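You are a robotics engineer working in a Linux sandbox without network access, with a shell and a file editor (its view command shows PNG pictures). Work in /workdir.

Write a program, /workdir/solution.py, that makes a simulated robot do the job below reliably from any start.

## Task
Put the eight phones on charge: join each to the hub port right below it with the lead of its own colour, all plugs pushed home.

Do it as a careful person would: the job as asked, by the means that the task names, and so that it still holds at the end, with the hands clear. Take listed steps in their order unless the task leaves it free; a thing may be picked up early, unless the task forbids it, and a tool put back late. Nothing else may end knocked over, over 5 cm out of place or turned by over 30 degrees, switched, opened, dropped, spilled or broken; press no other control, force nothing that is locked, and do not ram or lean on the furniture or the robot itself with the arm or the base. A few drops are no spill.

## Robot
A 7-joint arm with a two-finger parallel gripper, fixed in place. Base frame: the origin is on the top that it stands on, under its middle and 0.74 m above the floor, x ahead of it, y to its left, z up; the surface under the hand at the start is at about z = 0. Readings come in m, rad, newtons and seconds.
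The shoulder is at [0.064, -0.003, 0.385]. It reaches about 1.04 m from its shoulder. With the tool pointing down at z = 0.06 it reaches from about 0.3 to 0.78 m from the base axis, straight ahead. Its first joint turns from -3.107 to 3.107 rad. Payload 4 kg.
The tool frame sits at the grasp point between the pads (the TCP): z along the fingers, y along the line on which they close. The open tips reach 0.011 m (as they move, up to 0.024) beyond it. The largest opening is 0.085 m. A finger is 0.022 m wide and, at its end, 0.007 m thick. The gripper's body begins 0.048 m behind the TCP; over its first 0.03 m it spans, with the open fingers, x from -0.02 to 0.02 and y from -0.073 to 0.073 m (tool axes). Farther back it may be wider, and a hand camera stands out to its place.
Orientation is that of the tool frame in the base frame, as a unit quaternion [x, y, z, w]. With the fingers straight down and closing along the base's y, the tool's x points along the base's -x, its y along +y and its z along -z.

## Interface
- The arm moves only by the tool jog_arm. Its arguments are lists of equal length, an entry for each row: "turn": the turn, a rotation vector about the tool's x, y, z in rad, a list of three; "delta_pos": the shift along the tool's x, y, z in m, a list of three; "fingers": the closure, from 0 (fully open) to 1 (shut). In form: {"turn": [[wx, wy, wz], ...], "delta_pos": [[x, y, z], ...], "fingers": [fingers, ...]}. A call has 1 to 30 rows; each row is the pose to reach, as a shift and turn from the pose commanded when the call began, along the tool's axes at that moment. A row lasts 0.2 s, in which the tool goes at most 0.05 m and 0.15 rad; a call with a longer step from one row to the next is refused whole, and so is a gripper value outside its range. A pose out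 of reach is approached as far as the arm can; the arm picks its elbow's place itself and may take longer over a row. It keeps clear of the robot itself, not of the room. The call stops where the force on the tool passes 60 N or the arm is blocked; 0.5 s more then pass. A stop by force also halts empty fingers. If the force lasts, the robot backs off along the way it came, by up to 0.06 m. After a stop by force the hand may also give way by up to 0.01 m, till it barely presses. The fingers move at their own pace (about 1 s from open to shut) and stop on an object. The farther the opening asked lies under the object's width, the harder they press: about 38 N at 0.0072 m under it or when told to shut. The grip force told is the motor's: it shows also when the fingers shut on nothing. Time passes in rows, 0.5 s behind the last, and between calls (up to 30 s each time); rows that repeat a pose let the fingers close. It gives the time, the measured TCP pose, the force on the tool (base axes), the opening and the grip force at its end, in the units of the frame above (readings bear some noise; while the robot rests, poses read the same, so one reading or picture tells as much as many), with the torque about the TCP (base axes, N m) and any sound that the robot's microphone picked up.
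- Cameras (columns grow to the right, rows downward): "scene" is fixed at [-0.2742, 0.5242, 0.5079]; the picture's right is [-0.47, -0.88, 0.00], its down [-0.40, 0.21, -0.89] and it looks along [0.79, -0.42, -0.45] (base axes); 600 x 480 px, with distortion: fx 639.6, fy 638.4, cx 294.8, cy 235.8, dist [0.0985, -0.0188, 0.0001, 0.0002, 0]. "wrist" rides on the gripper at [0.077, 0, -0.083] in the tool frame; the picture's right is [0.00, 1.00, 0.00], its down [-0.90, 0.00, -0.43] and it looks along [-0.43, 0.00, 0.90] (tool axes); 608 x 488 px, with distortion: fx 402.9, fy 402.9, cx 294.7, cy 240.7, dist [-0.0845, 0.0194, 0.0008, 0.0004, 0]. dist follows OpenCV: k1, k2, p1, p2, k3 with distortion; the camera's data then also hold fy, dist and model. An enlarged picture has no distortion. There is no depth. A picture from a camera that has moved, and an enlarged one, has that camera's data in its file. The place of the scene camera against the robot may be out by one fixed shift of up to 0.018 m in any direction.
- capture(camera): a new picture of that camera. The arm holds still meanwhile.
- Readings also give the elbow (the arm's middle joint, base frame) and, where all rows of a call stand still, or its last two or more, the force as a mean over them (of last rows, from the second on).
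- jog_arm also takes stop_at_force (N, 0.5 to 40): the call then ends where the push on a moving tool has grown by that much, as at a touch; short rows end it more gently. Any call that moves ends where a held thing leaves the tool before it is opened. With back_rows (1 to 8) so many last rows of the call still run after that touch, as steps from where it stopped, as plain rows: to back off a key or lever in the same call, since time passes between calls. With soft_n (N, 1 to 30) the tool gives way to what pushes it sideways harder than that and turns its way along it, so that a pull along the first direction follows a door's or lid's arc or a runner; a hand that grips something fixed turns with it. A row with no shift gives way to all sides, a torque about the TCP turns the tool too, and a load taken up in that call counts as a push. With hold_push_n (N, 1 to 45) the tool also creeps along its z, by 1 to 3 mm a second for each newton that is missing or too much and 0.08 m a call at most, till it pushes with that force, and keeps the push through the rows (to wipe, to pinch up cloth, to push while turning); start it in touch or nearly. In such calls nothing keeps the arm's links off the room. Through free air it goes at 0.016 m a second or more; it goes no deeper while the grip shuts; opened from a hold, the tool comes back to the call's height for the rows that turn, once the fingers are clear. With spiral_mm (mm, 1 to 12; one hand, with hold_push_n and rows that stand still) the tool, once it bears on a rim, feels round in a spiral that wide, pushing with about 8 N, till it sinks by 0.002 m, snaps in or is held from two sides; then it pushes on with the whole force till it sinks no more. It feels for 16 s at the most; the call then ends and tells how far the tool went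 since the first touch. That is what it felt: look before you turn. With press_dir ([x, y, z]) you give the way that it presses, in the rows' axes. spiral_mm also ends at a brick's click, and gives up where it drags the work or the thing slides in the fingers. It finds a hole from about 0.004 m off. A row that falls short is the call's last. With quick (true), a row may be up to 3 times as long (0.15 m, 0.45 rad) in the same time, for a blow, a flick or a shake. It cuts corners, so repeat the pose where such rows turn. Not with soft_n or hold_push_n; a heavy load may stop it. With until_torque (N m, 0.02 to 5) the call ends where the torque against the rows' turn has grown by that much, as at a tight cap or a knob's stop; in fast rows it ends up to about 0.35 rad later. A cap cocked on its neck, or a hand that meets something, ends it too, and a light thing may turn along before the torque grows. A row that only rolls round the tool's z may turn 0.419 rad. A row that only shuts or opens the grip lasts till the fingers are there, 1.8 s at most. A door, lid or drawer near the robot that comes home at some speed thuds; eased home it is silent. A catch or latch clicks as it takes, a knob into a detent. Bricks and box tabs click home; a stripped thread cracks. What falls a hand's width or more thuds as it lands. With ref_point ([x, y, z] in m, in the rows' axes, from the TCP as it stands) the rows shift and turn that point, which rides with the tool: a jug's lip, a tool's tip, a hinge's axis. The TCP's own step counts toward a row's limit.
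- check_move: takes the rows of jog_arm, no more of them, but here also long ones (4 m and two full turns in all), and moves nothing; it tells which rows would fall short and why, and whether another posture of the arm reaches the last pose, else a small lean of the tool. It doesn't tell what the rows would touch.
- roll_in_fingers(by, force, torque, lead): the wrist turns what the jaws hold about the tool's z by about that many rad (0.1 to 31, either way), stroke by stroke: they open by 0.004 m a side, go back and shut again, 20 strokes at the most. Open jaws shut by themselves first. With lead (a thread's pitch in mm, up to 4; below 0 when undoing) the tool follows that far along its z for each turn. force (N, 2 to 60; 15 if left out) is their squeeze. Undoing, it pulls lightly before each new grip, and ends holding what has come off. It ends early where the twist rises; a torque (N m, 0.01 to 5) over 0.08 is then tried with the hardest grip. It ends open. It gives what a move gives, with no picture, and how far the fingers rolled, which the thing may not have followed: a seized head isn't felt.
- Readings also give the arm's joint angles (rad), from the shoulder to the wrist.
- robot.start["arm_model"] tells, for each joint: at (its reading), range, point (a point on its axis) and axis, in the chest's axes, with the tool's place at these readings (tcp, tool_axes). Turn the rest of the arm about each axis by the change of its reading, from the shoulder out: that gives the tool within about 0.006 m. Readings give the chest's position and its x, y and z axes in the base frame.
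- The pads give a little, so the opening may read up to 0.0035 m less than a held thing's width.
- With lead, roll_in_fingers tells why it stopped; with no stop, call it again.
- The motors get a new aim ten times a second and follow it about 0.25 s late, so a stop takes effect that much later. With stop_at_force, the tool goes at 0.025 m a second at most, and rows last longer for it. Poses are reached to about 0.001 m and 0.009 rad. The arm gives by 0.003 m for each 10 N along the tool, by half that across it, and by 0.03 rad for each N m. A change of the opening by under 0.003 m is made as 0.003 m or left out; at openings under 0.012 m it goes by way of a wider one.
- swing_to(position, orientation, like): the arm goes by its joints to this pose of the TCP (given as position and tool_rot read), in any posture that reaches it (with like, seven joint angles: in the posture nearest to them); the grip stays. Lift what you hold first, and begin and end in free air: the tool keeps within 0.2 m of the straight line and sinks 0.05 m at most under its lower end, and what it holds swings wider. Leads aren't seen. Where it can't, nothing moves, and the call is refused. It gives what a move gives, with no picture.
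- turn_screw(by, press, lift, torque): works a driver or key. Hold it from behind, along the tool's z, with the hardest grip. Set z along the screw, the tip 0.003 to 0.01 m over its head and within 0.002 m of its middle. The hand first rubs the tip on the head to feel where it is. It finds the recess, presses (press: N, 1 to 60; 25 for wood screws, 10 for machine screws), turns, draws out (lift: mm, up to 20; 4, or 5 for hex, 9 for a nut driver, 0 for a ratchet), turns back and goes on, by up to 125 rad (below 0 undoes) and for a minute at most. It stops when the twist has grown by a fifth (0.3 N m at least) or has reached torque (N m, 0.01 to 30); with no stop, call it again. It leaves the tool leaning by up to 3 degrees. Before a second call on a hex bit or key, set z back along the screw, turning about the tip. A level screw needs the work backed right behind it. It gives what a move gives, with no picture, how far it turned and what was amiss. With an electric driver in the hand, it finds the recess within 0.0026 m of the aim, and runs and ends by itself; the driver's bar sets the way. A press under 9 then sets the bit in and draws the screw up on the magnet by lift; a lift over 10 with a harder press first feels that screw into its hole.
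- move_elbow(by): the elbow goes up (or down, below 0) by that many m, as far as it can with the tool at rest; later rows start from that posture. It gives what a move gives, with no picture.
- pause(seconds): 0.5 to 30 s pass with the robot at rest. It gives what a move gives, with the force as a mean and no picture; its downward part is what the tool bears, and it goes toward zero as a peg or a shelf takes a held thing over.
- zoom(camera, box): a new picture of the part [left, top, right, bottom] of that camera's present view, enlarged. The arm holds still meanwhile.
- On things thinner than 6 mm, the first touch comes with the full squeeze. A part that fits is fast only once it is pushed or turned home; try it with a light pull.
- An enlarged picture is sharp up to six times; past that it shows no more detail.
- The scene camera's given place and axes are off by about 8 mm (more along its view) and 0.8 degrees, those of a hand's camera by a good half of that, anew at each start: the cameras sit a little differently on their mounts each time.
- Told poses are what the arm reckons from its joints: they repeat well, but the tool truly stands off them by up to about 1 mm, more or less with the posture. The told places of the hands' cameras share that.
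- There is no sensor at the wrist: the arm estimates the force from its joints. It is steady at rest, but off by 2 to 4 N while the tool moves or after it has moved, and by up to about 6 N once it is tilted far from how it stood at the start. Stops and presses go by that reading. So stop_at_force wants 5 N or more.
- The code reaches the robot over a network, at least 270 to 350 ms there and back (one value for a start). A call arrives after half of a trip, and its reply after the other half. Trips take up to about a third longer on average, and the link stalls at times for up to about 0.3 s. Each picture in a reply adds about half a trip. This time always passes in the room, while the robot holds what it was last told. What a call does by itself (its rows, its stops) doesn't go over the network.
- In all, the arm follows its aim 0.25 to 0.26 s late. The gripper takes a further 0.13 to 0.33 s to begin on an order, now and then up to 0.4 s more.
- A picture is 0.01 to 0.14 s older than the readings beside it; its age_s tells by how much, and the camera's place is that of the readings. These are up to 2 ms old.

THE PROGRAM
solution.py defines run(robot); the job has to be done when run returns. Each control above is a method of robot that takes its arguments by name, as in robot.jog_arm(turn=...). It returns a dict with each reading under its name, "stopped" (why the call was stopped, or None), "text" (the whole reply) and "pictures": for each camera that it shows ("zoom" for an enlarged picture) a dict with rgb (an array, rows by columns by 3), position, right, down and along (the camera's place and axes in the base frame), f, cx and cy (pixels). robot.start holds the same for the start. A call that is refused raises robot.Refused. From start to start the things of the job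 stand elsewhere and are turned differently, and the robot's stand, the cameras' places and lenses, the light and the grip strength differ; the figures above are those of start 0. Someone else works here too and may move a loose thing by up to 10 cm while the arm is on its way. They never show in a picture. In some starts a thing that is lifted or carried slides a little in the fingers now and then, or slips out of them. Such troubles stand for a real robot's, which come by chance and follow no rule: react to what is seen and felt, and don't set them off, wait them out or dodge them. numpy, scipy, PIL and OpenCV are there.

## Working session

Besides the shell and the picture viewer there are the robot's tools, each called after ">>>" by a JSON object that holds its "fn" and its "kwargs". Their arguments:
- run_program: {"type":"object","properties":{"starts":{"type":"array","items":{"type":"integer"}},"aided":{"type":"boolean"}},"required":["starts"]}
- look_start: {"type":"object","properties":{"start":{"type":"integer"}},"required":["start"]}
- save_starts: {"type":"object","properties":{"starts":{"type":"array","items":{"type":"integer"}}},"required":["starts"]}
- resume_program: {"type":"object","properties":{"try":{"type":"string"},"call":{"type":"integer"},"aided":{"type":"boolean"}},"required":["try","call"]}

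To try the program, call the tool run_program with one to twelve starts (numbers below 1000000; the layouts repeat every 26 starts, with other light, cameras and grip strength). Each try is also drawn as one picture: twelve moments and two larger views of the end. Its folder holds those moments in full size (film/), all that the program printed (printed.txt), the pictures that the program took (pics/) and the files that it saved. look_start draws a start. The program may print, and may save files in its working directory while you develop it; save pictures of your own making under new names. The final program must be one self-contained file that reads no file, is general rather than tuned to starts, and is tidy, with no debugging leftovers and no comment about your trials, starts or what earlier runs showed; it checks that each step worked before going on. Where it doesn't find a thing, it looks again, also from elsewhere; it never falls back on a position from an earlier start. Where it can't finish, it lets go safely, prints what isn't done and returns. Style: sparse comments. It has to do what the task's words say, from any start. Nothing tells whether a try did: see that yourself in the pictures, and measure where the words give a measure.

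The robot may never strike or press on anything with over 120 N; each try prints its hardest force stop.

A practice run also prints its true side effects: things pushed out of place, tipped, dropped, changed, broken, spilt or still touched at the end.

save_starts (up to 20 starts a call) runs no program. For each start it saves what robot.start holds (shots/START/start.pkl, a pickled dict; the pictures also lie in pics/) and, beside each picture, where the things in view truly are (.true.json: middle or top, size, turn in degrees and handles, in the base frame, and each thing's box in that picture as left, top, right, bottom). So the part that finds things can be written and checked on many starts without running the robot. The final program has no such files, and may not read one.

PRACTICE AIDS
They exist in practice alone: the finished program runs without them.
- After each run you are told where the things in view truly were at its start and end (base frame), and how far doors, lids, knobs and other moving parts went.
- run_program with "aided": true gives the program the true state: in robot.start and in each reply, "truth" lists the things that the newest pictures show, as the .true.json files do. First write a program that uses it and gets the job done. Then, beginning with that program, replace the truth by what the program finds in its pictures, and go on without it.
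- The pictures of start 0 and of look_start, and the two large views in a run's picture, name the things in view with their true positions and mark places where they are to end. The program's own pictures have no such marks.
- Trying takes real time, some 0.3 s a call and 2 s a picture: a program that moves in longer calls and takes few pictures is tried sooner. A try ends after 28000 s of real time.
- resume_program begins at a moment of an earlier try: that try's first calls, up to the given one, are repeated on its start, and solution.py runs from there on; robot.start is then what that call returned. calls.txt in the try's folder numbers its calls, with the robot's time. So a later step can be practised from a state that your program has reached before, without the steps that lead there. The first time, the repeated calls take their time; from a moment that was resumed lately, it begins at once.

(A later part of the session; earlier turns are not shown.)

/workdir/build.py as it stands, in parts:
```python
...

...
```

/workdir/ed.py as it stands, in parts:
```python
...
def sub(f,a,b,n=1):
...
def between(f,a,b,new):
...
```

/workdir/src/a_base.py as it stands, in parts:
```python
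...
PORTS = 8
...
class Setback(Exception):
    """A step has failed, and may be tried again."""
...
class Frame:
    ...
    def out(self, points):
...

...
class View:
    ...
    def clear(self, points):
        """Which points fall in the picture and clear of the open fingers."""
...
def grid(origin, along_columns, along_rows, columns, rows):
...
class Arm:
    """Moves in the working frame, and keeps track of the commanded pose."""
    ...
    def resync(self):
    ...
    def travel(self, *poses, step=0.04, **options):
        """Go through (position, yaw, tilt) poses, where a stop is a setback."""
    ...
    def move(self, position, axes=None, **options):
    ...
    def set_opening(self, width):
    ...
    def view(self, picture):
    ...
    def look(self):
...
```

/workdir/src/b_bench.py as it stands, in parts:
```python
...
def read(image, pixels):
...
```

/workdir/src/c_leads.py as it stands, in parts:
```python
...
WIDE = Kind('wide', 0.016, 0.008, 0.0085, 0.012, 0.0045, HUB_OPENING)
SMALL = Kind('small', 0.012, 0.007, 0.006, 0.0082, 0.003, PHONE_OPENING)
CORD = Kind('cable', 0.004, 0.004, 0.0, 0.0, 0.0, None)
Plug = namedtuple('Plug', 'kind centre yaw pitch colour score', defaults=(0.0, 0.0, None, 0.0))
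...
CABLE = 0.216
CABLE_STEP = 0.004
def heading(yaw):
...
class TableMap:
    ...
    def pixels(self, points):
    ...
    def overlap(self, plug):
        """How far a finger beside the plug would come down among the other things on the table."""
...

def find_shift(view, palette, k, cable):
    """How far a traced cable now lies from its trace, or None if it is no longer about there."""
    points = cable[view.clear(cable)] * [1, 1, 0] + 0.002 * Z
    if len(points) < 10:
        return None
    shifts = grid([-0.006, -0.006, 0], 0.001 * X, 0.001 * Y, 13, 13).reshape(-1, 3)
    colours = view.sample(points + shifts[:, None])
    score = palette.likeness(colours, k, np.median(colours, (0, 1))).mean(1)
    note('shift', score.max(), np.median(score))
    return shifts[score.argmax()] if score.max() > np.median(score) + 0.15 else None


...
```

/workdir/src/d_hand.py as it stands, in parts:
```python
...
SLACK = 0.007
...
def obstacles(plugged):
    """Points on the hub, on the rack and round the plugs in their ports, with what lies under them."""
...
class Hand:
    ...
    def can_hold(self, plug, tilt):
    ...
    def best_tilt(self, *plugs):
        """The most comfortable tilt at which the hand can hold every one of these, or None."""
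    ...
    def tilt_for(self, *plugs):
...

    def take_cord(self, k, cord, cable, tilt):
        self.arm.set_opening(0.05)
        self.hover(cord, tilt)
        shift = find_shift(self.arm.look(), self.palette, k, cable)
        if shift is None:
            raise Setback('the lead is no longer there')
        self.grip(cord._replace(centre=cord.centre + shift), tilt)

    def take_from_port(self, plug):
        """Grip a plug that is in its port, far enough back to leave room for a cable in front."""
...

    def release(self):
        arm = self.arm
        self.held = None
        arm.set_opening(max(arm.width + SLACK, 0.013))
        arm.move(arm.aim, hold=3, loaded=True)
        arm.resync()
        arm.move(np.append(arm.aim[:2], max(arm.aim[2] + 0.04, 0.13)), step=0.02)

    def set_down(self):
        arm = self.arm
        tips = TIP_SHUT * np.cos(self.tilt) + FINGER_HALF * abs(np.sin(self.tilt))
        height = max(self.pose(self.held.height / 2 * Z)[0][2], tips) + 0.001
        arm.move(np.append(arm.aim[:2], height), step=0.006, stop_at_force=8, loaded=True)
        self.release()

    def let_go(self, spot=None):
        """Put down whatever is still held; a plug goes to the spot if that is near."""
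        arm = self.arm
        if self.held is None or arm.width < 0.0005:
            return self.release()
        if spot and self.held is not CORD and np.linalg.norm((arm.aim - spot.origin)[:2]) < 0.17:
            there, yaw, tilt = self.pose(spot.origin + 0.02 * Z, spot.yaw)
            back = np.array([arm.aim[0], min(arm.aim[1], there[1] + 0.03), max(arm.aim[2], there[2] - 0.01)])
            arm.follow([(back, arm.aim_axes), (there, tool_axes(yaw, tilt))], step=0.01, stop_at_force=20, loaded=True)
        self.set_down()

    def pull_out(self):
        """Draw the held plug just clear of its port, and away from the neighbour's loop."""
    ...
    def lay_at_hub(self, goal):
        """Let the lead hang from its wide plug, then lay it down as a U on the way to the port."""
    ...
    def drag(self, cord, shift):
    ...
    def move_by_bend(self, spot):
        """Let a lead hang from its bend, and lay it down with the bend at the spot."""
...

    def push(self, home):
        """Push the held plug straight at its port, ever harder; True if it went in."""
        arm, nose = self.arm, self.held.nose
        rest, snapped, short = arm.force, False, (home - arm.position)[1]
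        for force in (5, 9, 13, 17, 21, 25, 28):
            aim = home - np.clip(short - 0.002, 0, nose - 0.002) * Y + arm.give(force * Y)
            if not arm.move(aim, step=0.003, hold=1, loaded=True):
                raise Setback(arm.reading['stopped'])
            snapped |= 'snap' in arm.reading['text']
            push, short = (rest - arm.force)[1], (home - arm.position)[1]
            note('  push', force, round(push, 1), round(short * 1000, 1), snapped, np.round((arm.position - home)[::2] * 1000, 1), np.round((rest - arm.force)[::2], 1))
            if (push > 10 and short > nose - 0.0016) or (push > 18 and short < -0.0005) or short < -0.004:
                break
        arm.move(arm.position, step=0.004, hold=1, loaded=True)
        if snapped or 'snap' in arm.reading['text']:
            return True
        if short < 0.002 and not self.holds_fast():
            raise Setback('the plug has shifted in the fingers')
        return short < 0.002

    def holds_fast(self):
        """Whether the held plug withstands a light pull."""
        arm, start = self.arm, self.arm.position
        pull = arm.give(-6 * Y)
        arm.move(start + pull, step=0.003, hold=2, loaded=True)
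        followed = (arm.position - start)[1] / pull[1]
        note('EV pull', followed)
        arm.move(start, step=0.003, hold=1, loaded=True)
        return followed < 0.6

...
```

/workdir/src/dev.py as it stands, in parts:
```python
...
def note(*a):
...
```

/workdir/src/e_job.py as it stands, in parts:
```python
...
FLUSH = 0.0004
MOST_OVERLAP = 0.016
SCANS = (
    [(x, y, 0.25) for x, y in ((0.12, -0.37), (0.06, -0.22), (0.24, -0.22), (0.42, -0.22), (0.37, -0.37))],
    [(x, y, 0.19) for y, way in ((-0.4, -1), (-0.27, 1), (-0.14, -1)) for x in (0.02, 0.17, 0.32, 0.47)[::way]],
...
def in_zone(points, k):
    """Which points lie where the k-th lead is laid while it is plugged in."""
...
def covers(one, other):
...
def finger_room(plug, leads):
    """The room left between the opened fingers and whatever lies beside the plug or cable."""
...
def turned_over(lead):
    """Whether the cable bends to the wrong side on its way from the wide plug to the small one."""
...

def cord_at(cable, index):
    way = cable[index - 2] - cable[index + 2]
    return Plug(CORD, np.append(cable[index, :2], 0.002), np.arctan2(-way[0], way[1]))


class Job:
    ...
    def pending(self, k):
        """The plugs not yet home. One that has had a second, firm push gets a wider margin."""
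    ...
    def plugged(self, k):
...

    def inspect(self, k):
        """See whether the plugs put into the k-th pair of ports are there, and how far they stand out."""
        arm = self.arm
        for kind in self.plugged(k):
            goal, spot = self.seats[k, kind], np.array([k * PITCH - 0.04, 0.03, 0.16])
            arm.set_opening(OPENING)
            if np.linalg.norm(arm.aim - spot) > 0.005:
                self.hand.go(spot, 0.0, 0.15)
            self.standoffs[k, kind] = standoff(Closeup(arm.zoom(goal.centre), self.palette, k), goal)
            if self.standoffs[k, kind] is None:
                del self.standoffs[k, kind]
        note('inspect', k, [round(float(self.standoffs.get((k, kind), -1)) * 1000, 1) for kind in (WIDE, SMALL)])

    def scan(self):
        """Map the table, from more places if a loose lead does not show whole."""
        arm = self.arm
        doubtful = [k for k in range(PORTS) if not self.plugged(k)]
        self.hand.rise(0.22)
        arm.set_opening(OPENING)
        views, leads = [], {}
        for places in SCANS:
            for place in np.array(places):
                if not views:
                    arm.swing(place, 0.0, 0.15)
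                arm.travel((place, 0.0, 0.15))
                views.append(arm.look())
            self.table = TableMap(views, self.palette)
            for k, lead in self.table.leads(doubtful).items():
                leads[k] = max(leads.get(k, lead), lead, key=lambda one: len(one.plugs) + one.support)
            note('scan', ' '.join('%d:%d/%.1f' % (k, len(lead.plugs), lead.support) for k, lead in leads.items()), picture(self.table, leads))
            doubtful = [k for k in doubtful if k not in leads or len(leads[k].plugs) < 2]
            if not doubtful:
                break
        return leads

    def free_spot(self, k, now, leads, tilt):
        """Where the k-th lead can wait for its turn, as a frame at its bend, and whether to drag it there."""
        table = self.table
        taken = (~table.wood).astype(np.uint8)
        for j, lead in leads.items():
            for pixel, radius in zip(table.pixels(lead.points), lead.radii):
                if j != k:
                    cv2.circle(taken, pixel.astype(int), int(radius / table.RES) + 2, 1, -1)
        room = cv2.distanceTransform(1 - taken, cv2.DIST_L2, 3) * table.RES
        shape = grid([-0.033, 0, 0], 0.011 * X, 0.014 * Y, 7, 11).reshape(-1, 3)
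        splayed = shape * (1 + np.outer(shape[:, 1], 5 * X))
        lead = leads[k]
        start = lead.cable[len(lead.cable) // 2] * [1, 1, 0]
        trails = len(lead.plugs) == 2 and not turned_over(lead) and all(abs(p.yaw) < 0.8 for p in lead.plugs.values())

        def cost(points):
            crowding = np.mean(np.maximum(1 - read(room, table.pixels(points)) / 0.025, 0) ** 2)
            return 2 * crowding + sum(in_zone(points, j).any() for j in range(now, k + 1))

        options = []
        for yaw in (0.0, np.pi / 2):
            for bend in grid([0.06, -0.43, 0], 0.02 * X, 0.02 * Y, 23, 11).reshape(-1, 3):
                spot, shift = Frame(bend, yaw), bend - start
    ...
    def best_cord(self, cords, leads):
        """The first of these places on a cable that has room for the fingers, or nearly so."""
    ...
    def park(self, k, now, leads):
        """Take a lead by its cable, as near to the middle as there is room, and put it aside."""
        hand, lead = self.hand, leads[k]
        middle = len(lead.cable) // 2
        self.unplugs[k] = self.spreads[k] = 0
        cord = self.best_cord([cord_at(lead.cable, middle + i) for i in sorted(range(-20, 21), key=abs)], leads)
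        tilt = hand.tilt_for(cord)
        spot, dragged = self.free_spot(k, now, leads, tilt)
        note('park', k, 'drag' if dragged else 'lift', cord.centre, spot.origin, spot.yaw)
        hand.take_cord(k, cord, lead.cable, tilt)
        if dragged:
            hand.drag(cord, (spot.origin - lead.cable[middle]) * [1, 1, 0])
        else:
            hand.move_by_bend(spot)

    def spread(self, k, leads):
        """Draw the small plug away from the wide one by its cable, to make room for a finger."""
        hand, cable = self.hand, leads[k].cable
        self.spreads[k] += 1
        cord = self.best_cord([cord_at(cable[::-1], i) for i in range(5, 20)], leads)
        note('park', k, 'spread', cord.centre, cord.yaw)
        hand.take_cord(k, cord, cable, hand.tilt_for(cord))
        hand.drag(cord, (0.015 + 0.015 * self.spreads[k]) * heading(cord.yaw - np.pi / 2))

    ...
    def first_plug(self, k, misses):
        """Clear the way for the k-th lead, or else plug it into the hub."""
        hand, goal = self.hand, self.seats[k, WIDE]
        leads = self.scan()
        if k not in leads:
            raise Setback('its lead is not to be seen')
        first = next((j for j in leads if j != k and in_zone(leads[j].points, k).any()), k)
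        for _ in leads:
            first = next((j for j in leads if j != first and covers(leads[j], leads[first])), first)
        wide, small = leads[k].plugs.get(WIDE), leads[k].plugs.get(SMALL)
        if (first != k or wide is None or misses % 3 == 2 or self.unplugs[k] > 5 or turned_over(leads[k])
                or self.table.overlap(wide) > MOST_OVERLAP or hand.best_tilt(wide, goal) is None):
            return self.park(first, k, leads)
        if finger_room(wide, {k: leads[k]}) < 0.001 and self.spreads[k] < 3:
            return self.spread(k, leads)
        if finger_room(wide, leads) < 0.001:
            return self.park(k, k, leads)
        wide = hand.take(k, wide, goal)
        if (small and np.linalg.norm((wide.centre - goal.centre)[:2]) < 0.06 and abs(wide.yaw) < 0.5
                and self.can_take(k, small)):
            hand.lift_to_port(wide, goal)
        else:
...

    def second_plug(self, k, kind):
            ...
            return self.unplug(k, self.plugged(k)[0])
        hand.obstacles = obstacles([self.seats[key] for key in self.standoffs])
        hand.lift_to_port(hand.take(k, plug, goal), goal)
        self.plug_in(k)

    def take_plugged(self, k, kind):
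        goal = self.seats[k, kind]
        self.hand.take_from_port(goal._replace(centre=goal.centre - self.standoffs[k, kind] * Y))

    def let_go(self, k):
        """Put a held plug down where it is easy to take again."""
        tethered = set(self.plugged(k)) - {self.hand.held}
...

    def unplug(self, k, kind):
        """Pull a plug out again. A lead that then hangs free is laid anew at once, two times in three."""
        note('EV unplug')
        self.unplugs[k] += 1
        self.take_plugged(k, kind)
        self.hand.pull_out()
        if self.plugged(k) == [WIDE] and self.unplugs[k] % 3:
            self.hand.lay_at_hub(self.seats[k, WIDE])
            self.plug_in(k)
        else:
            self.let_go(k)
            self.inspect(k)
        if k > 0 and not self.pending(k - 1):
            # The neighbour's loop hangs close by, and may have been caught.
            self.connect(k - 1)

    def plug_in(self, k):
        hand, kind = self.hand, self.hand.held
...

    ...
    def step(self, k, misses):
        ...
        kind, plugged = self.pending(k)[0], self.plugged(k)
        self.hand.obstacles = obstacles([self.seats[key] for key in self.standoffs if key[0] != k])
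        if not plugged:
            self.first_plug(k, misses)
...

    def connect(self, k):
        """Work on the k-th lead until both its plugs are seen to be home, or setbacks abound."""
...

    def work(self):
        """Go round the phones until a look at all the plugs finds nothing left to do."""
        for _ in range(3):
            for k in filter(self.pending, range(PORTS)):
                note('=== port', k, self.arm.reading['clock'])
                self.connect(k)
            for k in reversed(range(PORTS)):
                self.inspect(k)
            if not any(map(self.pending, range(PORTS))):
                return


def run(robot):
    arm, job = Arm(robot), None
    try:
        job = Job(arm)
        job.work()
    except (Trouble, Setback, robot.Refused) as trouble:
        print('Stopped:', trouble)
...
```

```bash
cd /workdir && for x in "037_start311 1158 1166" "037_start297 547 560" "035_start272 715 723" "034_start230 815 823" "034_start208 880 896" "037_start303 600 670"; do set -- $x; echo $1; awk -F'[[|]' -v a=$2 -v b=$3 '$2+0>=a && $2+0<=b' runs/$1/log.txt | grep "push\|sight\|grip\|close" | sed 's/\([0-9]\.[0-9]\)000/\1/g; s/  */ /g' | cut -c1-120; done; echo; grep -h -A12 "EV press\|EV unplug" runs/03[4567]_*/log.txt | grep "grip \(wide\|small\)" | sed 's/  */ /g' | cut -d' ' -f3-15 | awk 'NR%3==0' | cut -c1-110 | head -30
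```

```text
037_start311
[1160|352] push 5 4.8 5.5 False [-0.7 0.4] [ 0.8 -0.6]
[1161|352] push 9 9.2 5.0 False [-0.6 0.3] [0.3 0.5]
[1162|352] push 13 12.8 3.7 False [-0.6 0.4] [ 1. -0.2]
[1163|352] push 17 17.4 2.9 False [-0.9 0.8] [ 1.3 -0.6]
[1164|352] push 21 19.8 1.0 False [-1. 2.3] [ 0.9 -1.6]
[1165|352] push 25 23.1 -2.2 False [-0.9 2.7] [ 2.5 -2.3]
037_start297
[549|155] push 5 6.9 7.9 False [-0.2 0.8] [ 2.9 -0.9]
[550|155] push 9 10.3 7.7 False [-0.2 1. ] [1.5 0. ]
[555|155] push 5 5.6 5.8 False [-0.2 1.8] [-0.6 -2.3]
[556|155] push 9 10.2 3.7 False [-0.1 2. ] [ 1.2 -2.1]
[557|155] push 13 14.6 3.0 False [-0.2 2.2] [ 0.3 -1.4]
[558|155] push 17 18.5 1.1 False [-0.2 2.9] [ 0.8 -3.1]
[559|155] push 21 15.6 -4.4 False [-0.5 3.7] [-4.1 -0.6]
035_start272
[717|199] push 5 8.8 6.0 False [-0.7 1.3] [ 2.4 -0.6]
[718|199] push 9 14.8 5.0 False [-0.5 1.4] [ 2.7 -0.5]
[719|199] push 13 18.7 4.4 False [-0.6 1.5] [ 2.2 -0.7]
[720|199] push 17 21.2 4.0 False [-0.8 1.6] [1.3 0.3]
[721|199] push 21 23.9 1.7 False [-0.9 2.8] [0.8 0.8]
[722|199] push 25 25.3 -1.0 False [-0.8 2.8] [-0.4 0.2]
034_start230
[817|237] push 5 6.5 6.8 False [-0.8 0.4] [-0.1 1.8]
[818|237] push 9 11.3 5.9 False [-1.1 0.9] [0.9 1.2]
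[819|237] push 13 15.4 4.8 False [-1.1 0.5] [0.3 1.4]
[820|237] push 17 18.9 4.0 False [-1.3 0.4] [0.5 1.5]
[821|237] push 21 21.1 2.7 False [-1.3 2. ] [-0.1 0.7]
[822|237] push 25 21.2 -1.5 False [-1.8 2.2] [-0.7 0.9]
034_start208
[880|249] push 13 14.0 6.0 False [-0.5 0.5] [ 0.3 -0.9]
[881|249] push 17 17.8 5.8 False [-0.7 0.8] [ 0.1 -0.4]
[882|249] push 21 22.1 5.5 False [-1.1 1.2] [0.8 0.1]
[883|249] push 25 26.3 5.1 False [-1.2 1.7] [ 1.4 -0.9]
[884|249] push 28 28.3 4.2 False [-1.4 2.3] [ 1.8 -1.1]
[889|249] push 5 3.3 5.3 False [-0.7 0.2] [0.9 2.1]
[890|249] push 9 8.8 3.9 False [-0.6 0.6] [1.4 2. ]
[891|249] push 13 14.2 2.7 False [-0.8 0.6] [1.7 0.8]
[892|249] push 17 18.0 2.3 False [-0.9 0.8] [0. 1.6]
[893|249] push 21 21.7 1.7 False [-1.1 1. ] [0.1 2.1]
[894|249] push 25 25.7 1.2 False [-1.2 1.2] [0. 2.4]
[895|249] push 28 27.5 0.4 False [-1. 2.] [0.1 0.5]
037_start303
[611|173] grip cable 0.0017 tilt 0.15 strain -0.121 [-0.2001 -0.1999 2.4 ] [0.2833 0.0307 0.3816] [-0. 1.2 -0.3 1.2 0.2 
[632|181] close 7 wide [-0.1402 -0.1954 0.0042] yaw 17 pitch -1 score 1.06 
[635|181] grip wide 0.0160 tilt 0.35 strain -0.124 [-0.4995 0.8003 1.4 ] [ 0.2091 -0.5756 0.5664] [-0.2 1.2 -0.5 1.2 0.1
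[640|182] sight [-0.3 0. 0.3] 0.3485
[643|182] push 5 8.3 9.1 False [-0.7 -1.2] [0.9 0.5]
[644|182] push 9 12.6 9.0 False [-0.6 -1. ] [0.2 0.7]
[649|182] push 5 8.8 9.5 False [-0.2 -0. ] [0.3 0.7]
[650|182] push 9 13.5 9.4 False [-0.2 0.2] [0.5 0.9]
[655|182] push 5 8.7 7.4 False [-0.6 -0.2] [0. 0.6]
[656|182] push 9 13.3 7.2 False [-0.7 0.2] [-0.4 0.9]
[661|182] push 5 10.3 9.7 False [-0.3 -0.2] [-0.2 0.6]
[666|182] push 5 11.3 9.7 False [-0.7 -0.2] [0.6 0.4]

wide 0.0160 tilt 0.20 strain -0.021 [-0.3002 -1.3 2. ] [-0.3322 -0.2691 0.1915]
wide 0.0160 tilt 0.20 strain -0.023 [ 1.1999 -1.1002 0.2 ] [-0.033 -0.5191
wide 0.0158 tilt 0.35 strain 0.010 [1.2005 0.2979 2.7 ] [-0.6747 -0.2748 -0.1781]
wide 0.0161 tilt 0.25 strain 0.003 [-2.3999 -0.2017 2.6 ] [-0.1644 0.2286 0.975
wide 0.0161 tilt 0.25 strain 0.003 [-0.3001 0.1998 -0.2 ] [-0.0648 0.5786 0.175
wide 0.0161 tilt 0.25 strain 0.003 [-1.1995 -0.7008 0.2 ] [-0.0644 -0.0214 -0.325
wide 0.0161 tilt 0.25 strain 0.003 [ 0.3008 -1.1998 0.2 ] [0.1356 0.2288
wide 0.0161 tilt 0.25 strain 0.003 [-0.4994 -0.9003 -0.3 ] [ 0.0356 0.0787
wide 0.0161 tilt 0.25 strain 0.003 [ 0.6011 -1.4996 0.9 ] [-0.4622 -0.3717
wide 0.0161 tilt 0.60 strain -0.004 [-0.3992 -1.2003 1.3 ] [-1.0673 -0.4538 -0.4339]
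wide 0.0161 tilt 0.60 strain -0.003 [-1.0989 -1.6008 -0.4 ] [-0.153 0.5898 -0.1546]
wide 0.0161 tilt 0.60 strain -0.004 [-2.0987 -1.8015 0.6 ] [-0.7246 -0.9431 -0.411
wide 0.0161 tilt 0.25 strain 0.003 [-0.1997 -0.4001 -0.5 ] [ 0.036 -0.3713
wide 0.0161 tilt 0.65 strain -0.008 [-1.7989 -1.5013 -0.6 ] [-0.323 -0.8089 -0.238
wide 0.0161 tilt 0.60 strain -0.004 [-1.9994 -0.8014 -0.4 ] [-0.2514 0.2668 -0.0373]
wide 0.0161 tilt 0.55 strain 0.010 [-0.7987 2.9004 -0.5 ] [-0.4707 -0.8589 0.1078]
wide 0.0161 tilt 0.60 strain 0.007 [-1.1998 -0.2013 1.1 ] [-0.3945 -0.1812 -0.0927]
wide 0.0161 tilt 0.15 strain -0.200 [-1.8014 -1.4983 0.7 ] [-0.3969 -0.0936 -0.1502]
wide 0.0158 tilt 0.15 strain -0.161 [-1.1002 -0.0983 -0.3 ] [ 0.2143 -0.2496
wide 0.0161 tilt 0.15 strain -0.171 [-1.6999 -0.1012 -0.4 ] [-0.2039 -0.5432 0.7792]
wide 0.0160 tilt 0.15 strain -0.111 [3. 0.1012 2.6 ] [-0.3132 -0.2876 0.2049]
wide 0.0166 tilt 0.35 strain 0.009 [-2.9925 -3.7061 -0.2 ] [-2.4421 -2.026 -1.9332]
wide 0.0158 tilt 0.15 strain -0.030 [-1.8986 -0.7038 0.3 ] [-0.2586 0.8185 0.5192]
wide 0.0158 tilt 0.15 strain -0.030 [-1.4002 0.0972 0.1 ] [-0.4574 0.2181 0.4192]
wide 0.0158 tilt 0.15 strain -0.030 [-3.1998 -0.1065 0.6 ] [ 0.1422 0.1693
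wide 0.0169 tilt 0.15 strain -0.025 [-0.6 -0.0012 1.8 ] [ 0.2087 -0.0077
wide 0.0158 tilt 0.15 strain -0.030 [-1.8994 -0.3038 0. ] [-0.0568 -0.0811 -0.0808]
wide 0.0158 tilt 0.15 strain -0.030 [-2.6992 -0.4055 0.3 ] [ 0.044 -0.7309
```

```bash
cd /workdir && cat ed.py
python3 - <<'E'
from ed import *
import inspect
print(inspect.getsource(sub))
E
```

```text
import re
def sub(f,a,b,n=1):
    s=open(f).read(); assert s.count(a)>=1,('missing',a[:60]); assert n==0 or s.count(a)==n,('count',s.count(a),a[:60]); open(f,'w').write(s.replace(a,b))
def between(f,a,b,new):
    s=open(f).read(); i=s.index(a); j=len(s) if b is None else s.index(b,i+1); open(f,'w').write(s[:i]+new+s[j:])
def sub(f,a,b,n=1):
    s=open(f).read(); assert s.count(a)>=1,('missing',a[:60]); assert n==0 or s.count(a)==n,('count',s.count(a),a[:60]); open(f,'w').write(s.replace(a,b))
```

```bash
cd /workdir && python3 - <<'E'
from ed import *
f='src/e_job.py'
sub(f,'''def cord_at(cable, index):''','''def side_by_side(lead):
    """Whether both plugs show, uncrossed, with the small one to the right of the wide one."""
    wide, small = lead.plugs.get(WIDE), lead.plugs.get(SMALL)
    return (wide and small and not turned_over(lead)
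            and (small.centre - wide.centre) @ heading(wide.yaw - np.pi / 2) > 0.008)


def cord_at(cable, index):''')
sub(f,'''            doubtful = [k for k in doubtful if k not in leads or len(leads[k].plugs) < 2]
''','''            doubtful = [k for k in doubtful if k not in leads or len(leads[k].plugs) < 2 or leads[k].support < 0.15]
''')
sub(f,'''        trails = len(lead.plugs) == 2 and not turned_over(lead) and all(abs(p.yaw) < 0.8 for p in lead.plugs.values())
''','''        yaws = [plug.yaw for plug in lead.plugs.values()]
        trails = side_by_side(lead) and abs(np.mean(yaws)) < 0.8 and np.abs(yaws).max() < 1.3
''')
sub(f,'''        if finger_room(wide, {k: leads[k]}) < 0.001 and self.spreads[k] < 3:
''','''        if (finger_room(wide, {k: leads[k]}) < 0.001 and self.spreads[k] < 3 and side_by_side(leads[k])
                and small.centre[1] > -0.36):
''')
sub(f,'''hand.take_cord(k, cord, lead.cable, tilt)''','''hand.take_cord(k, cord, lead, tilt)''')
sub(f,'''hand.take_cord(k, cord, cable, hand.tilt_for(cord))''','''hand.take_cord(k, cord, leads[k], hand.tilt_for(cord))''')
sub(f,'''        hand, cable = self.hand, leads[k].cable
        self.spreads[k] += 1
        cord = self.best_cord([cord_at(cable[::-1], i) for i in range(5, 20)], leads)''','''        hand = self.hand
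        self.spreads[k] += 1
        cord = self.best_cord([cord_at(leads[k].cable[::-1], i) for i in range(5, 20)], leads)''')
between(f,'    def take_plugged','    def let_go','''    def take_plugged(self, k, kind):
        goal = self.seats[k, kind]
        self.avoid_all_but(k)
        self.hand.take_from_port(goal._replace(centre=goal.centre - self.standoffs[k, kind] * Y))

''')
between(f,'    def unplug','    def plug_in','''    def unplug(self, k, kind):
        """Pull a plug out again, after those of the next lead. One that then hangs free is mostly laid anew."""
        note('EV unplug', self.plugged(k + 1))
        in_the_way = self.plugged(k + 1)
        if in_the_way:
            k, kind = k + 1, in_the_way[-1]
        self.unplugs[k] += 1
        self.take_plugged(k, kind)
        self.hand.pull_out()
        if self.plugged(k) == [WIDE] and self.unplugs[k] % 3 and not in_the_way:
            self.hand.lay_at_hub(self.seats[k, WIDE])
            self.plug_in(k)
        else:
            self.let_go(k)
            self.inspect(k)

''')
sub(f,'''        self.hand.obstacles = obstacles([self.seats[key] for key in self.standoffs if key[0] != k])
''','''        self.avoid_all_but(k)
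''')
sub(f,'''        hand.obstacles = obstacles([self.seats[key] for key in self.standoffs])
''','''        self.avoid_all_but(None)
''')
sub(f,'''    def inspect(self, k):''','''    def avoid_all_but(self, k):
        """Keep the hand clear of the seated plugs, except for those of the k-th lead."""
        self.hand.obstacles = obstacles([self.seats[key] for key in self.standoffs if key[0] != k])

    def inspect(self, k):''')
between(f,'    def work','def run','''    def work(self):
        """Take the phones in their order, going back to any whose plugs have come loose since."""
        tries = Counter()
        while True:
            todo = [k for k in range(PORTS) if self.pending(k) and tries[k] < 4]
            if todo:
                tries[todo[0]] += 1
                note('=== port', todo[0], self.arm.reading['clock'])
                self.connect(todo[0])
                self.inspect(todo[0] - 1)
                continue
            for k in reversed(range(PORTS)):
                self.inspect(k)
            if not any(self.pending(k) and tries[k] < 4 for k in range(PORTS)):
                return


''')
f='src/d_hand.py'
sub(f,'''    def take_cord(self, k, cord, cable, tilt):''','''    def take_cord(self, k, cord, lead, tilt):''')
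sub(f,'''find_shift(self.arm.look(), self.palette, k, cable)''','''find_shift(self.arm.look(), self.palette, k, lead)''')
sub(f,'''        if self.held is None or arm.width < 0.0005:
''','''        if self.held is None or arm.width < 0.0005 or 'left the tool' in (arm.reading['stopped'] or ''):
''')
sub(f,'''    def push(self, home):
        """Push the held plug straight at its port, ever harder; True if it went in."""''','''    def push(self, home, regrip=True):
        """Push the held plug straight at its port, ever harder; True if it went in."""''')
sub(f,'''        if short < 0.002 and not self.holds_fast():
            raise Setback('the plug has shifted in the fingers')
        return short < 0.002
''','''        if short < 0.002 and regrip:
            if not self.holds_fast():
                raise Setback('the plug has shifted in the fingers')
            self.hold_deeper(home - 0.006 * Y - 0.003 * Z)
            self.push(home - 0.002 * Y - 0.003 * Z, regrip=False)
        return short < 0.002

    def hold_deeper(self, point):
        """Shift the fingers on a plug that has stuck in its port and slid between them."""
        arm = self.arm
        note('EV regrip')
        for opening in (arm.width + 0.004, 0):
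            arm.set_opening(opening)
            arm.move(arm.aim, hold=3, loaded=True)
            arm.travel((point, 0.0, self.tilt), step=0.004, hold=1, loaded=True)
''')
f='src/c_leads.py'
sub(f,'''def find_shift(view, palette, k, cable):
    """How far a traced cable now lies from its trace, or None if it is no longer about there."""
    points = cable[view.clear(cable)] * [1, 1, 0] + 0.002 * Z
''','''def find_shift(view, palette, k, lead):
    """How far a cable now lies from its trace, or None if it is no longer about there."""
    points = lead.cable[view.clear(lead.cable) & (lead.shown[:len(lead.cable)] > 0.4)] * [1, 1, 0] + 0.002 * Z
''')
E
cat > x8.py <<'E'
def run(robot):
    arm = Arm(robot); job = Job(arm); hand = job.hand
    leads = job.scan()
    order = sorted(leads, key=lambda k: np.mean([covers(leads[j], leads[k]) for j in leads if j != k]) + 0.001 * k)
    k = order[0]
    for n, off in enumerate((0, -9, 9, -9, -14, 9, -9, -14)):
        try:
            lead = leads[k]; middle = len(lead.cable) // 2 + off
            cord = job.best_cord([cord_at(lead.cable, middle + i) for i in sorted(range(-8, 9), key=abs)], leads)
            tilt = hand.tilt_for(cord)
            note('park', k, 'lift', off, cord.centre)
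            hand.take_cord(k, cord, lead, tilt)
            hand.move_by_bend(Frame([0.25, -0.41, 0], 0.0))
        except Setback as s:
            note('SETBACK', s); hand.let_go()
        leads = job.scan()
E
python3 build.py dev x8.py
```

```text
1629 lines
```

```bash
cd /workdir && python3 - <<'E'
from ed import *
f='src/d_hand.py'
sub(f,'''            self.hold_deeper(home - 0.006 * Y - 0.003 * Z)
            self.push(home - 0.002 * Y - 0.003 * Z, regrip=False)
''','''            self.shift_grip(home - 0.0035 * Y - 0.003 * Z)
            self.push(home - 0.003 * Z, regrip=False)
''')
between(f,'    def hold_deeper','    def holds_fast','''    def shift_grip(self, point):
        """Take a fresh hold of a plug that has stuck in its port and slid between the fingers."""
        arm = self.arm
        note('EV regrip')
        self.open_slightly()
        arm.travel((point, 0.0, self.tilt), step=0.004, hold=1)
        arm.set_opening(0)
        arm.move(arm.aim, hold=3, loaded=True)

''')
between(f,'    def release','    def set_down','''    def open_slightly(self):
        arm = self.arm
        arm.set_opening(max(arm.width + SLACK, 0.013))
        arm.move(arm.aim, hold=3, loaded=True)
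        arm.resync()

    def release(self):
        arm, self.held = self.arm, None
        self.open_slightly()
        arm.move(np.append(arm.aim[:2], max(arm.aim[2] + 0.04, 0.13)), step=0.02)

''')
E
python3 build.py dev x8.py
```

```text
1632 lines
```

>>> {"fn": "run_program", "kwargs": {"starts": [311,303,0,4]}}

```text
start 311: the program ran to its end; ended at 427 s after 222 calls; force stops 0; side effects: none; picture: runs/038_start311/film.png
truly, at the start (base frame, m): red charging lead middle [0.339, 0.163, 0.004]; wide red plug middle [0.344, 0.234, 0.004], turned -18.0 degrees; small red plug middle [0.376, 0.224, 0.004], turned -17.0 degrees; yellow charging lead middle [0.561, 0.207, 0.002]; wide yellow plug middle [0.547, 0.279, 0.004], turned -2.0 degrees; small yellow plug middle [0.581, 0.276, 0.004], turned -2.0 degrees; blue charging lead middle [0.296, 0.187, 0.003]; wide blue plug middle [0.261, 0.251, 0.004], turned 17.0 degrees; small blue plug middle [0.293, 0.257, 0.004], turned 15.0 degrees; white charging lead middle [0.388, 0.251, 0.002]; wide white plug middle [0.339, 0.307, 0.004], turned 7.0 degrees; small white plug middle [0.373, 0.31, 0.004], turned 7.0 degrees; green charging lead middle [0.709, 0.238, 0.002]; wide green plug middle [0.688, 0.307, 0.004], turned 4.0 degrees; small green plug middle [0.722, 0.308, 0.004], turned 4.0 degrees; purple charging lead middle [0.769, 0.115, 0.002]
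truly, at the end (base frame, m): red charging lead middle [0.57, -0.016, 0.003]; wide red plug middle [0.502, -0.018, 0.004], turned 60.0 degrees; small red plug middle [0.53, 0.062, 0.004], turned 40.0 degrees; yellow charging lead middle [0.561, 0.207, 0.002]; wide yellow plug middle [0.547, 0.279, 0.004], turned -2.0 degrees; small yellow plug middle [0.581, 0.276, 0.004], turned -2.0 degrees; blue charging lead middle [0.392, 0.135, 0.002]; wide blue plug middle [0.328, 0.169, 0.004], turned 49.0 degrees; small blue plug middle [0.352, 0.193, 0.004], turned 50.0 degrees; white charging lead middle [0.388, 0.251, 0.002]; wide white plug middle [0.339, 0.307, 0.004], turned 7.0 degrees; small white plug middle [0.373, 0.31, 0.004], turned 7.0 degrees; green charging lead middle [0.709, 0.238, 0.002]; wide green plug middle [0.688, 0.307, 0.004], turned 4.0 degrees; small green plug middle [0.722, 0.308, 0.004], turned 4.0 degrees; purple charging lead middle [0.769, 0.115, 0.002]

start 303: the program ran to its end; ended at 453 s after 223 calls; force stops 0; side effects: none; picture: runs/038_start303/film.png
truly, at the start (base frame, m): red charging lead middle [0.342, 0.189, 0.002]; wide red plug middle [0.331, 0.261, 0.004], turned -4.0 degrees; small red plug middle [0.365, 0.257, 0.004], turned -4.0 degrees; yellow charging lead middle [0.575, 0.165, 0.002]; wide yellow plug middle [0.544, 0.231, 0.004], turned 12.0 degrees; small yellow plug middle [0.577, 0.237, 0.004], turned 12.0 degrees; blue charging lead middle [0.265, 0.242, 0.002]; wide blue plug middle [0.25, 0.313, 0.004], turned -2.0 degrees; small blue plug middle [0.284, 0.311, 0.004], turned -2.0 degrees; white charging lead middle [0.449, 0.143, 0.002]; wide white plug middle [0.422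, 0.21, 0.004], turned 9.0 degrees; small white plug middle [0.455, 0.214, 0.004], turned 9.0 degrees; green charging lead middle [0.701, 0.135, 0.002]; wide green plug middle [0.675, 0.203, 0.004], turned 7.0 degrees; small green plug middle [0.709, 0.206, 0.004], turned 7.0 degrees; purple charging lead middle [0.745, 0.237, 0.002]
truly, at the end (base frame, m): red charging lead middle [0.567, -0.019, 0.007]; wide red plug middle [0.491, -0.018, 0.006], turned 54.0 degrees; small red plug middle [0.541, 0.061, 0.005], turned 51.0 degrees; yellow charging lead middle [0.575, 0.165, 0.002]; wide yellow plug middle [0.544, 0.231, 0.004], turned 12.0 degrees; small yellow plug middle [0.577, 0.237, 0.004], turned 12.0 degrees; blue charging lead middle [0.265, 0.242, 0.002]; wide blue plug middle [0.25, 0.313, 0.004], turned -2.0 degrees; small blue plug middle [0.284, 0.311, 0.004], turned -2.0 degrees; white charging lead middle [0.449, 0.143, 0.002]; wide white plug middle [0.422, 0.21, 0.004], turned 9.0 degrees; small white plug middle [0.455, 0.214, 0.004], turned 9.0 degrees; green charging lead middle [0.701, 0.135, 0.002]; wide green plug middle [0.675, 0.203, 0.004], turned 7.0 degrees; small green plug middle [0.709, 0.206, 0.004], turned 7.0 degrees; purple charging lead middle [0.745, 0.237, 0.002]

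start 0: the program ran to its end; ended at 437 s after 223 calls; force stops 0; side effects: none; picture: runs/038_start0/film.png
truly, at the start (base frame, m): red charging lead middle [0.296, 0.216, 0.002]; wide red plug middle [0.287, 0.287, 0.004], turned -6.0 degrees; small red plug middle [0.321, 0.282, 0.004], turned -6.0 degrees; yellow charging lead middle [0.517, 0.221, 0.002]; wide yellow plug middle [0.5, 0.291, 0.004], turned 0.0 degrees; small yellow plug middle [0.534, 0.29, 0.004], turned 0.0 degrees; blue charging lead middle [0.253, 0.135, 0.002]; wide blue plug middle [0.225, 0.202, 0.004], turned 9.0 degrees; small blue plug middle [0.259, 0.206, 0.004], turned 9.0 degrees; white charging lead middle [0.376, 0.222, 0.002]; wide white plug middle [0.359, 0.292, 0.004], turned 0.0 degrees; small white plug middle [0.393, 0.291, 0.004], turned 0.0 degrees; green charging lead middle [0.621, 0.154, 0.003]; wide green plug middle [0.639, 0.225, 0.004], turned -28.0 degrees; small green plug middle [0.668, 0.207, 0.004], turned -28.0 degrees; purple charging lead middle [0.675, 0.236, 0.002]
truly, at the end (base frame, m): red charging lead middle [0.524, -0.019, 0.004]; wide red plug middle [0.446, -0.028, 0.004], turned 65.0 degrees; small red plug middle [0.488, 0.058, 0.004], turned 48.0 degrees; yellow charging lead middle [0.517, 0.221, 0.002]; wide yellow plug middle [0.5, 0.291, 0.004], turned 0.0 degrees; small yellow plug middle [0.534, 0.29, 0.004], turned 0.0 degrees; blue charging lead middle [0.253, 0.135, 0.002]; wide blue plug middle [0.225, 0.202, 0.004], turned 9.0 degrees; small blue plug middle [0.259, 0.206, 0.004], turned 9.0 degrees; white charging lead middle [0.376, 0.222, 0.002]; wide white plug middle [0.359, 0.292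, 0.004], turned 0.0 degrees; small white plug middle [0.393, 0.291, 0.004], turned 0.0 degrees; green charging lead middle [0.621, 0.154, 0.003]; wide green plug middle [0.639, 0.225, 0.004], turned -28.0 degrees; small green plug middle [0.668, 0.207, 0.004], turned -28.0 degrees; purple charging lead middle [0.675, 0.236, 0.002]

start 4: the program ran to its end; ended at 435 s after 222 calls; force stops 0; side effects: none; picture: runs/038_start4/film.png
truly, at the start (base frame, m): red charging lead middle [0.315, 0.155, 0.002]; wide red plug middle [0.288, 0.221, 0.004], turned 12.0 degrees; small red plug middle [0.308, 0.225, 0.004], turned 17.0 degrees; yellow charging lead middle [0.5, 0.225, 0.002]; wide yellow plug middle [0.494, 0.297, 0.004], turned -9.0 degrees; small yellow plug middle [0.528, 0.291, 0.004], turned -9.0 degrees; blue charging lead middle [0.225, 0.21, 0.002]; wide blue plug middle [0.215, 0.281, 0.004], turned -5.0 degrees; small blue plug middle [0.249, 0.277, 0.004], turned -5.0 degrees; white charging lead middle [0.351, 0.22, 0.002]; wide white plug middle [0.333, 0.29, 0.004], turned 1.0 degrees; small white plug middle [0.367, 0.289, 0.004], turned 1.0 degrees; green charging lead middle [0.651, 0.223, 0.002]; wide green plug middle [0.638, 0.294, 0.004], turned -3.0 degrees; small green plug middle [0.672, 0.291, 0.004], turned -3.0 degrees; purple charging lead middle [0.719, 0.123, 0.002]
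truly, at the end (base frame, m): red charging lead middle [0.503, -0.019, 0.006]; wide red plug middle [0.448, -0.027, 0.005], turned 60.0 degrees; small red plug middle [0.433, 0.019, 0.004], turned 84.0 degrees; yellow charging lead middle [0.5, 0.225, 0.002]; wide yellow plug middle [0.494, 0.297, 0.004], turned -9.0 degrees; small yellow plug middle [0.528, 0.291, 0.004], turned -9.0 degrees; blue charging lead middle [0.225, 0.21, 0.002]; wide blue plug middle [0.215, 0.281, 0.004], turned -5.0 degrees; small blue plug middle [0.249, 0.277, 0.004], turned -5.0 degrees; white charging lead middle [0.351, 0.219, 0.002]; wide white plug middle [0.333, 0.29, 0.004], turned 1.0 degrees; small white plug middle [0.367, 0.289, 0.004], turned 1.0 degrees; green charging lead middle [0.651, 0.223, 0.002]; wide green plug middle [0.638, 0.294, 0.004], turned -3.0 degrees; small green plug middle [0.672, 0.291, 0.004], turned -3.0 degrees; purple charging lead middle [0.719, 0.123, 0.002]
```

```bash
cd /workdir && python3 - <<'E'
import cv2,glob,numpy as np
rows=[]
for s in (311,303,0,4):
    fs=sorted(glob.glob('runs/038_start%d/map*.jpg'%s))
    offs=[l.split()[4] for l in open('runs/038_start%d/log.txt'%s) if ' park ' in l]
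    print(s,len(fs),offs,[l for l in open('runs/038_start%d/log.txt'%s) if 'SETB' in l])
    ims=[cv2.imread(f)[250:490,290:530].copy() for f in fs[1:9]]
    ims+= [np.zeros_like(ims[0])]*(8-len(ims))
    rows.append(np.hstack(ims))
cv2.imwrite('v/m.jpg',np.vstack(rows))
E
```

```text
311 9 ['0', '-9', '9', '-9', '-14', '9', '-9', '-14'] []
303 9 ['0', '-9', '9', '-9', '-14', '9', '-9', '-14'] []
0 9 ['0', '-9', '9', '-9', '-14', '9', '-9', '-14'] []
4 9 ['0', '-9', '9', '-9', '-14', '9', '-9', '-14'] []
```

View /workdir/v/m.jpg

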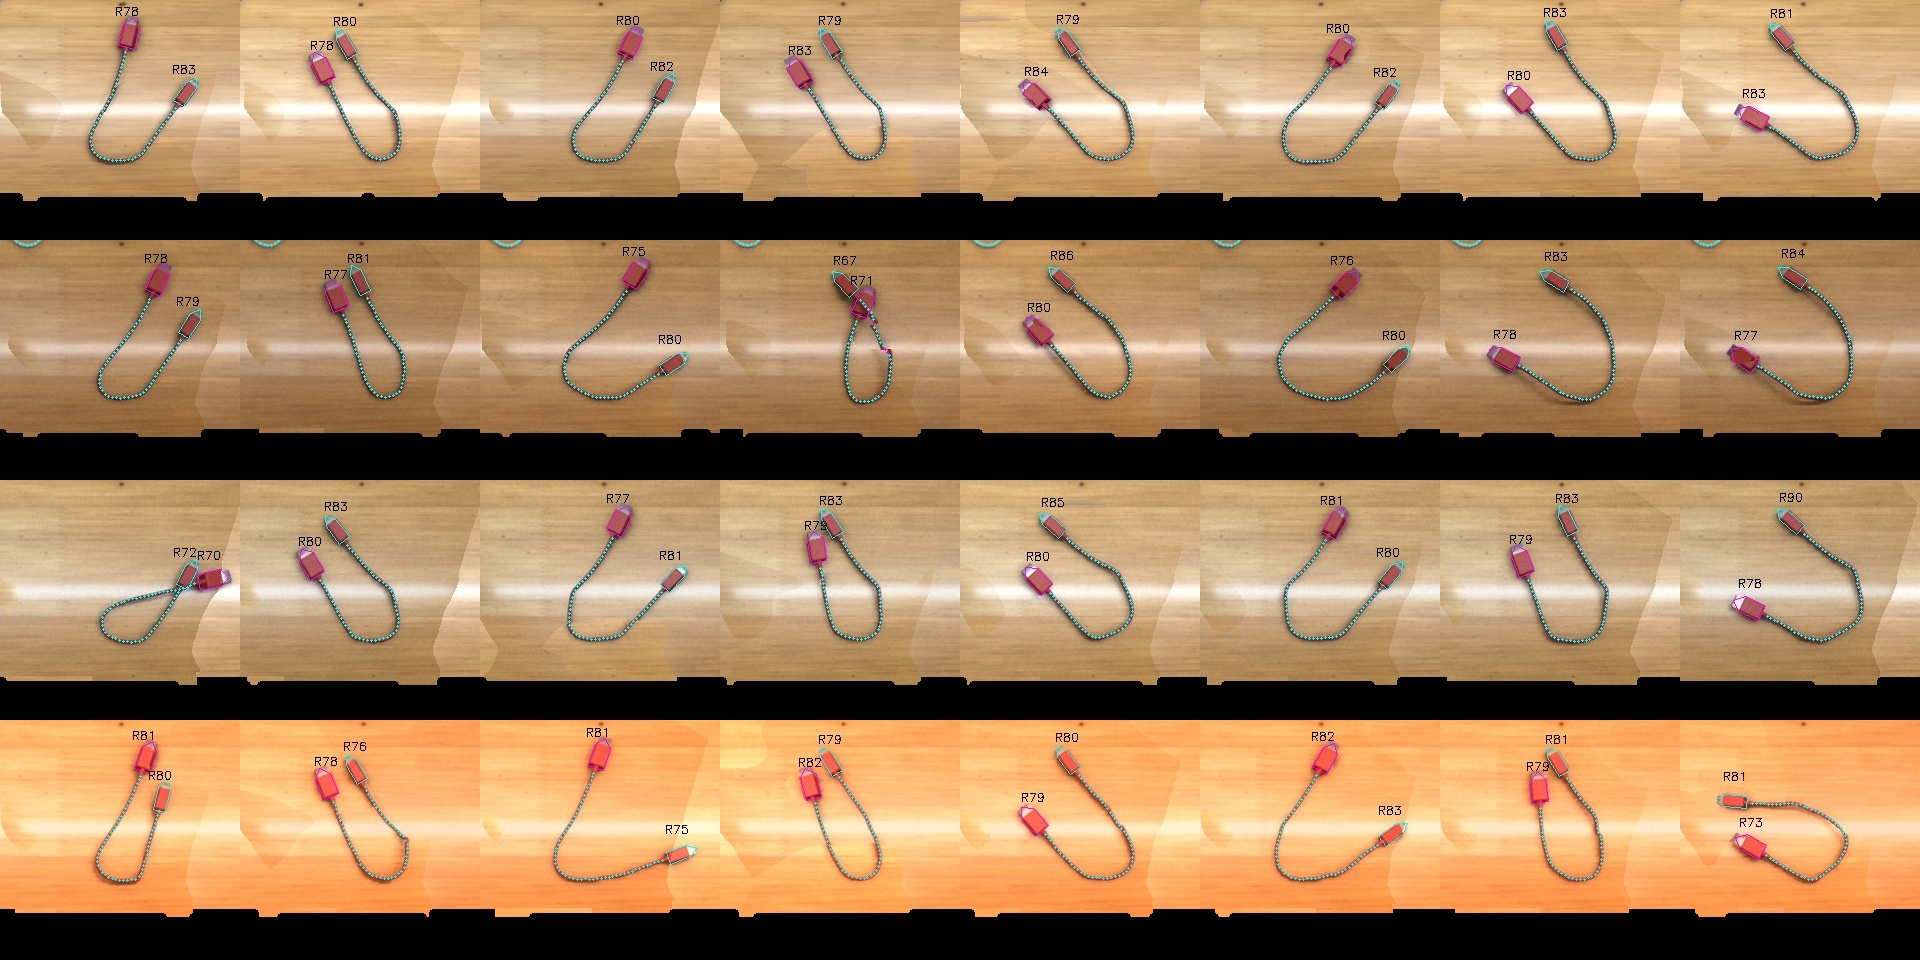

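```bash
cd /workdir && python3 - <<'E'
from ed import *
f='src/e_job.py'
between(f,'    def free_spot','    def spread','''    def free_spot(self, k, now, leads, holds):
        """Where the k-th lead can wait for its turn, as a frame at its bend, and whether to drag it there."""
        table, lead = self.table, leads[k]
        taken = (~table.wood).astype(np.uint8)
        for j in set(leads) - {k}:
            for pixel, radius in zip(table.pixels(leads[j].points), leads[j].radii):
                cv2.circle(taken, pixel.astype(int), int(radius / table.RES) + 2, 1, -1)
        room = cv2.distanceTransform(1 - taken, cv2.DIST_L2, 3) * table.RES
        narrow = grid([-0.033, 0, 0], 0.011 * X, 0.014 * Y, 7, 11).reshape(-1, 3)
        splayed = narrow * [1.7, 1, 1] + 0.02 * X
        start = lead.cable[MIDDLE] * [1, 1, 0]
        yaws = [plug.yaw for plug in lead.plugs.values()]
        trails = side_by_side(lead) and abs(np.mean(yaws)) < 0.8 and np.abs(yaws).max() < 1.3

        def cost(points):
            crowding = np.mean(np.maximum(1 - read(room, table.pixels(points)) / 0.025, 0) ** 2)
            return 2 * crowding + sum(in_zone(points, j).any() for j in range(now, k + 1))

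        options = []
        for yaw in (0.0, np.pi / 2):
            for bend in grid([0.06, -0.43, 0], 0.02 * X, 0.02 * Y, 23, 11).reshape(-1, 3):
                spot, shift = Frame(bend, yaw), bend - start
                options.append((cost(spot.out(splayed)) + 0.3 + 0.01 * yaw + 0.02 * abs(bend[0] - 0.25), spot, False))
                if trails and not yaw and abs(shift[0]) < -0.7 * shift[1] - 0.03:
                    way = read(room, table.pixels(np.linspace(start, bend, 30)))
                    effort = 2 * np.mean(way < 0.012) + 0.5 * abs(shift[0]) - 0.1 * shift[1]
                    options.append((cost(spot.out(narrow)) + effort, spot, True))
        for _, spot, dragged in sorted(options, key=lambda option: option[0]):
            bend = Plug(CORD, spot.origin + 0.002 * Z, spot.yaw + np.pi / 2)
            wide = Plug(WIDE, spot.out([-0.02 if dragged else 0.03, 0.12, 0.004]), spot.yaw)
            if (self.hand.can_hold(bend, self.hand.tilt_for(holds[dragged]))
                    and self.hand.best_tilt(wide, self.seats[k, WIDE]) is not None):
                return spot, dragged
        raise Setback('there is no room to put a lead aside')

    def best_cord(self, cable, indices, leads):
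        """The first of these places on a cable that has room for the fingers, or nearly so."""
        def cost(rank):
            cord = cords[rank]
            return rank + 8000 * max(0.003 - finger_room(cord, leads), 0) + 4000 * self.table.overlap(cord)

        cords = [cord_at(cable, index) for index in indices]
        ranked = [cords[rank] for rank in sorted(range(len(cords)), key=cost)]
        return next((cord for cord in ranked if self.hand.best_tilt(cord) is not None), ranked[0])

    def park(self, k, now, leads):
        """Put a lead aside: dragged by its middle, or lifted off centre so that its plugs land apart."""
        hand, lead = self.hand, leads[k]
        self.unplugs[k] = self.spreads[k] = 0
        holds = [self.best_cord(lead.cable, sorted(range(7, 48), key=lambda index: abs(index - aim)), leads)
                 for aim in (MIDDLE + 8, MIDDLE)]
        spot, dragged = self.free_spot(k, now, leads, holds)
        cord = holds[dragged]
        note('park', k, 'drag' if dragged else 'lift', cord.centre, spot.origin, spot.yaw)
        hand.take_cord(k, cord, lead)
        if dragged:
            hand.drag(cord, (spot.origin - lead.cable[MIDDLE]) * [1, 1, 0])
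        else:
            hand.move_by_bend(spot)

''')
sub(f,"self.best_cord([cord_at(leads[k].cable[::-1], i) for i in range(5, 20)], leads)","self.best_cord(leads[k].cable[::-1], range(5, 20), leads)")
sub(f,"hand.take_cord(k, cord, leads[k], hand.tilt_for(cord))","hand.take_cord(k, cord, leads[k])")
sub(f,"MOST_OVERLAP = 0.016\n","MOST_OVERLAP = 0.016\nMIDDLE = round(CABLE / CABLE_STEP / 2)\n")
f='src/d_hand.py'
sub(f,'''    def take_cord(self, k, cord, lead, tilt):
''','''    def take_cord(self, k, cord, lead):
        tilt = self.tilt_for(cord)
''')
E
cat > x9.py <<'E'
side_by_side_ = side_by_side
_free = Job.free_spot
def _lift(self, *a):
    global side_by_side
    side_by_side = lambda lead: False
    try: return _free(self, *a)
    finally: side_by_side = side_by_side_
Job.free_spot = _lift
E
python3 build.py dev x9.py
```

```text
1626 lines
```

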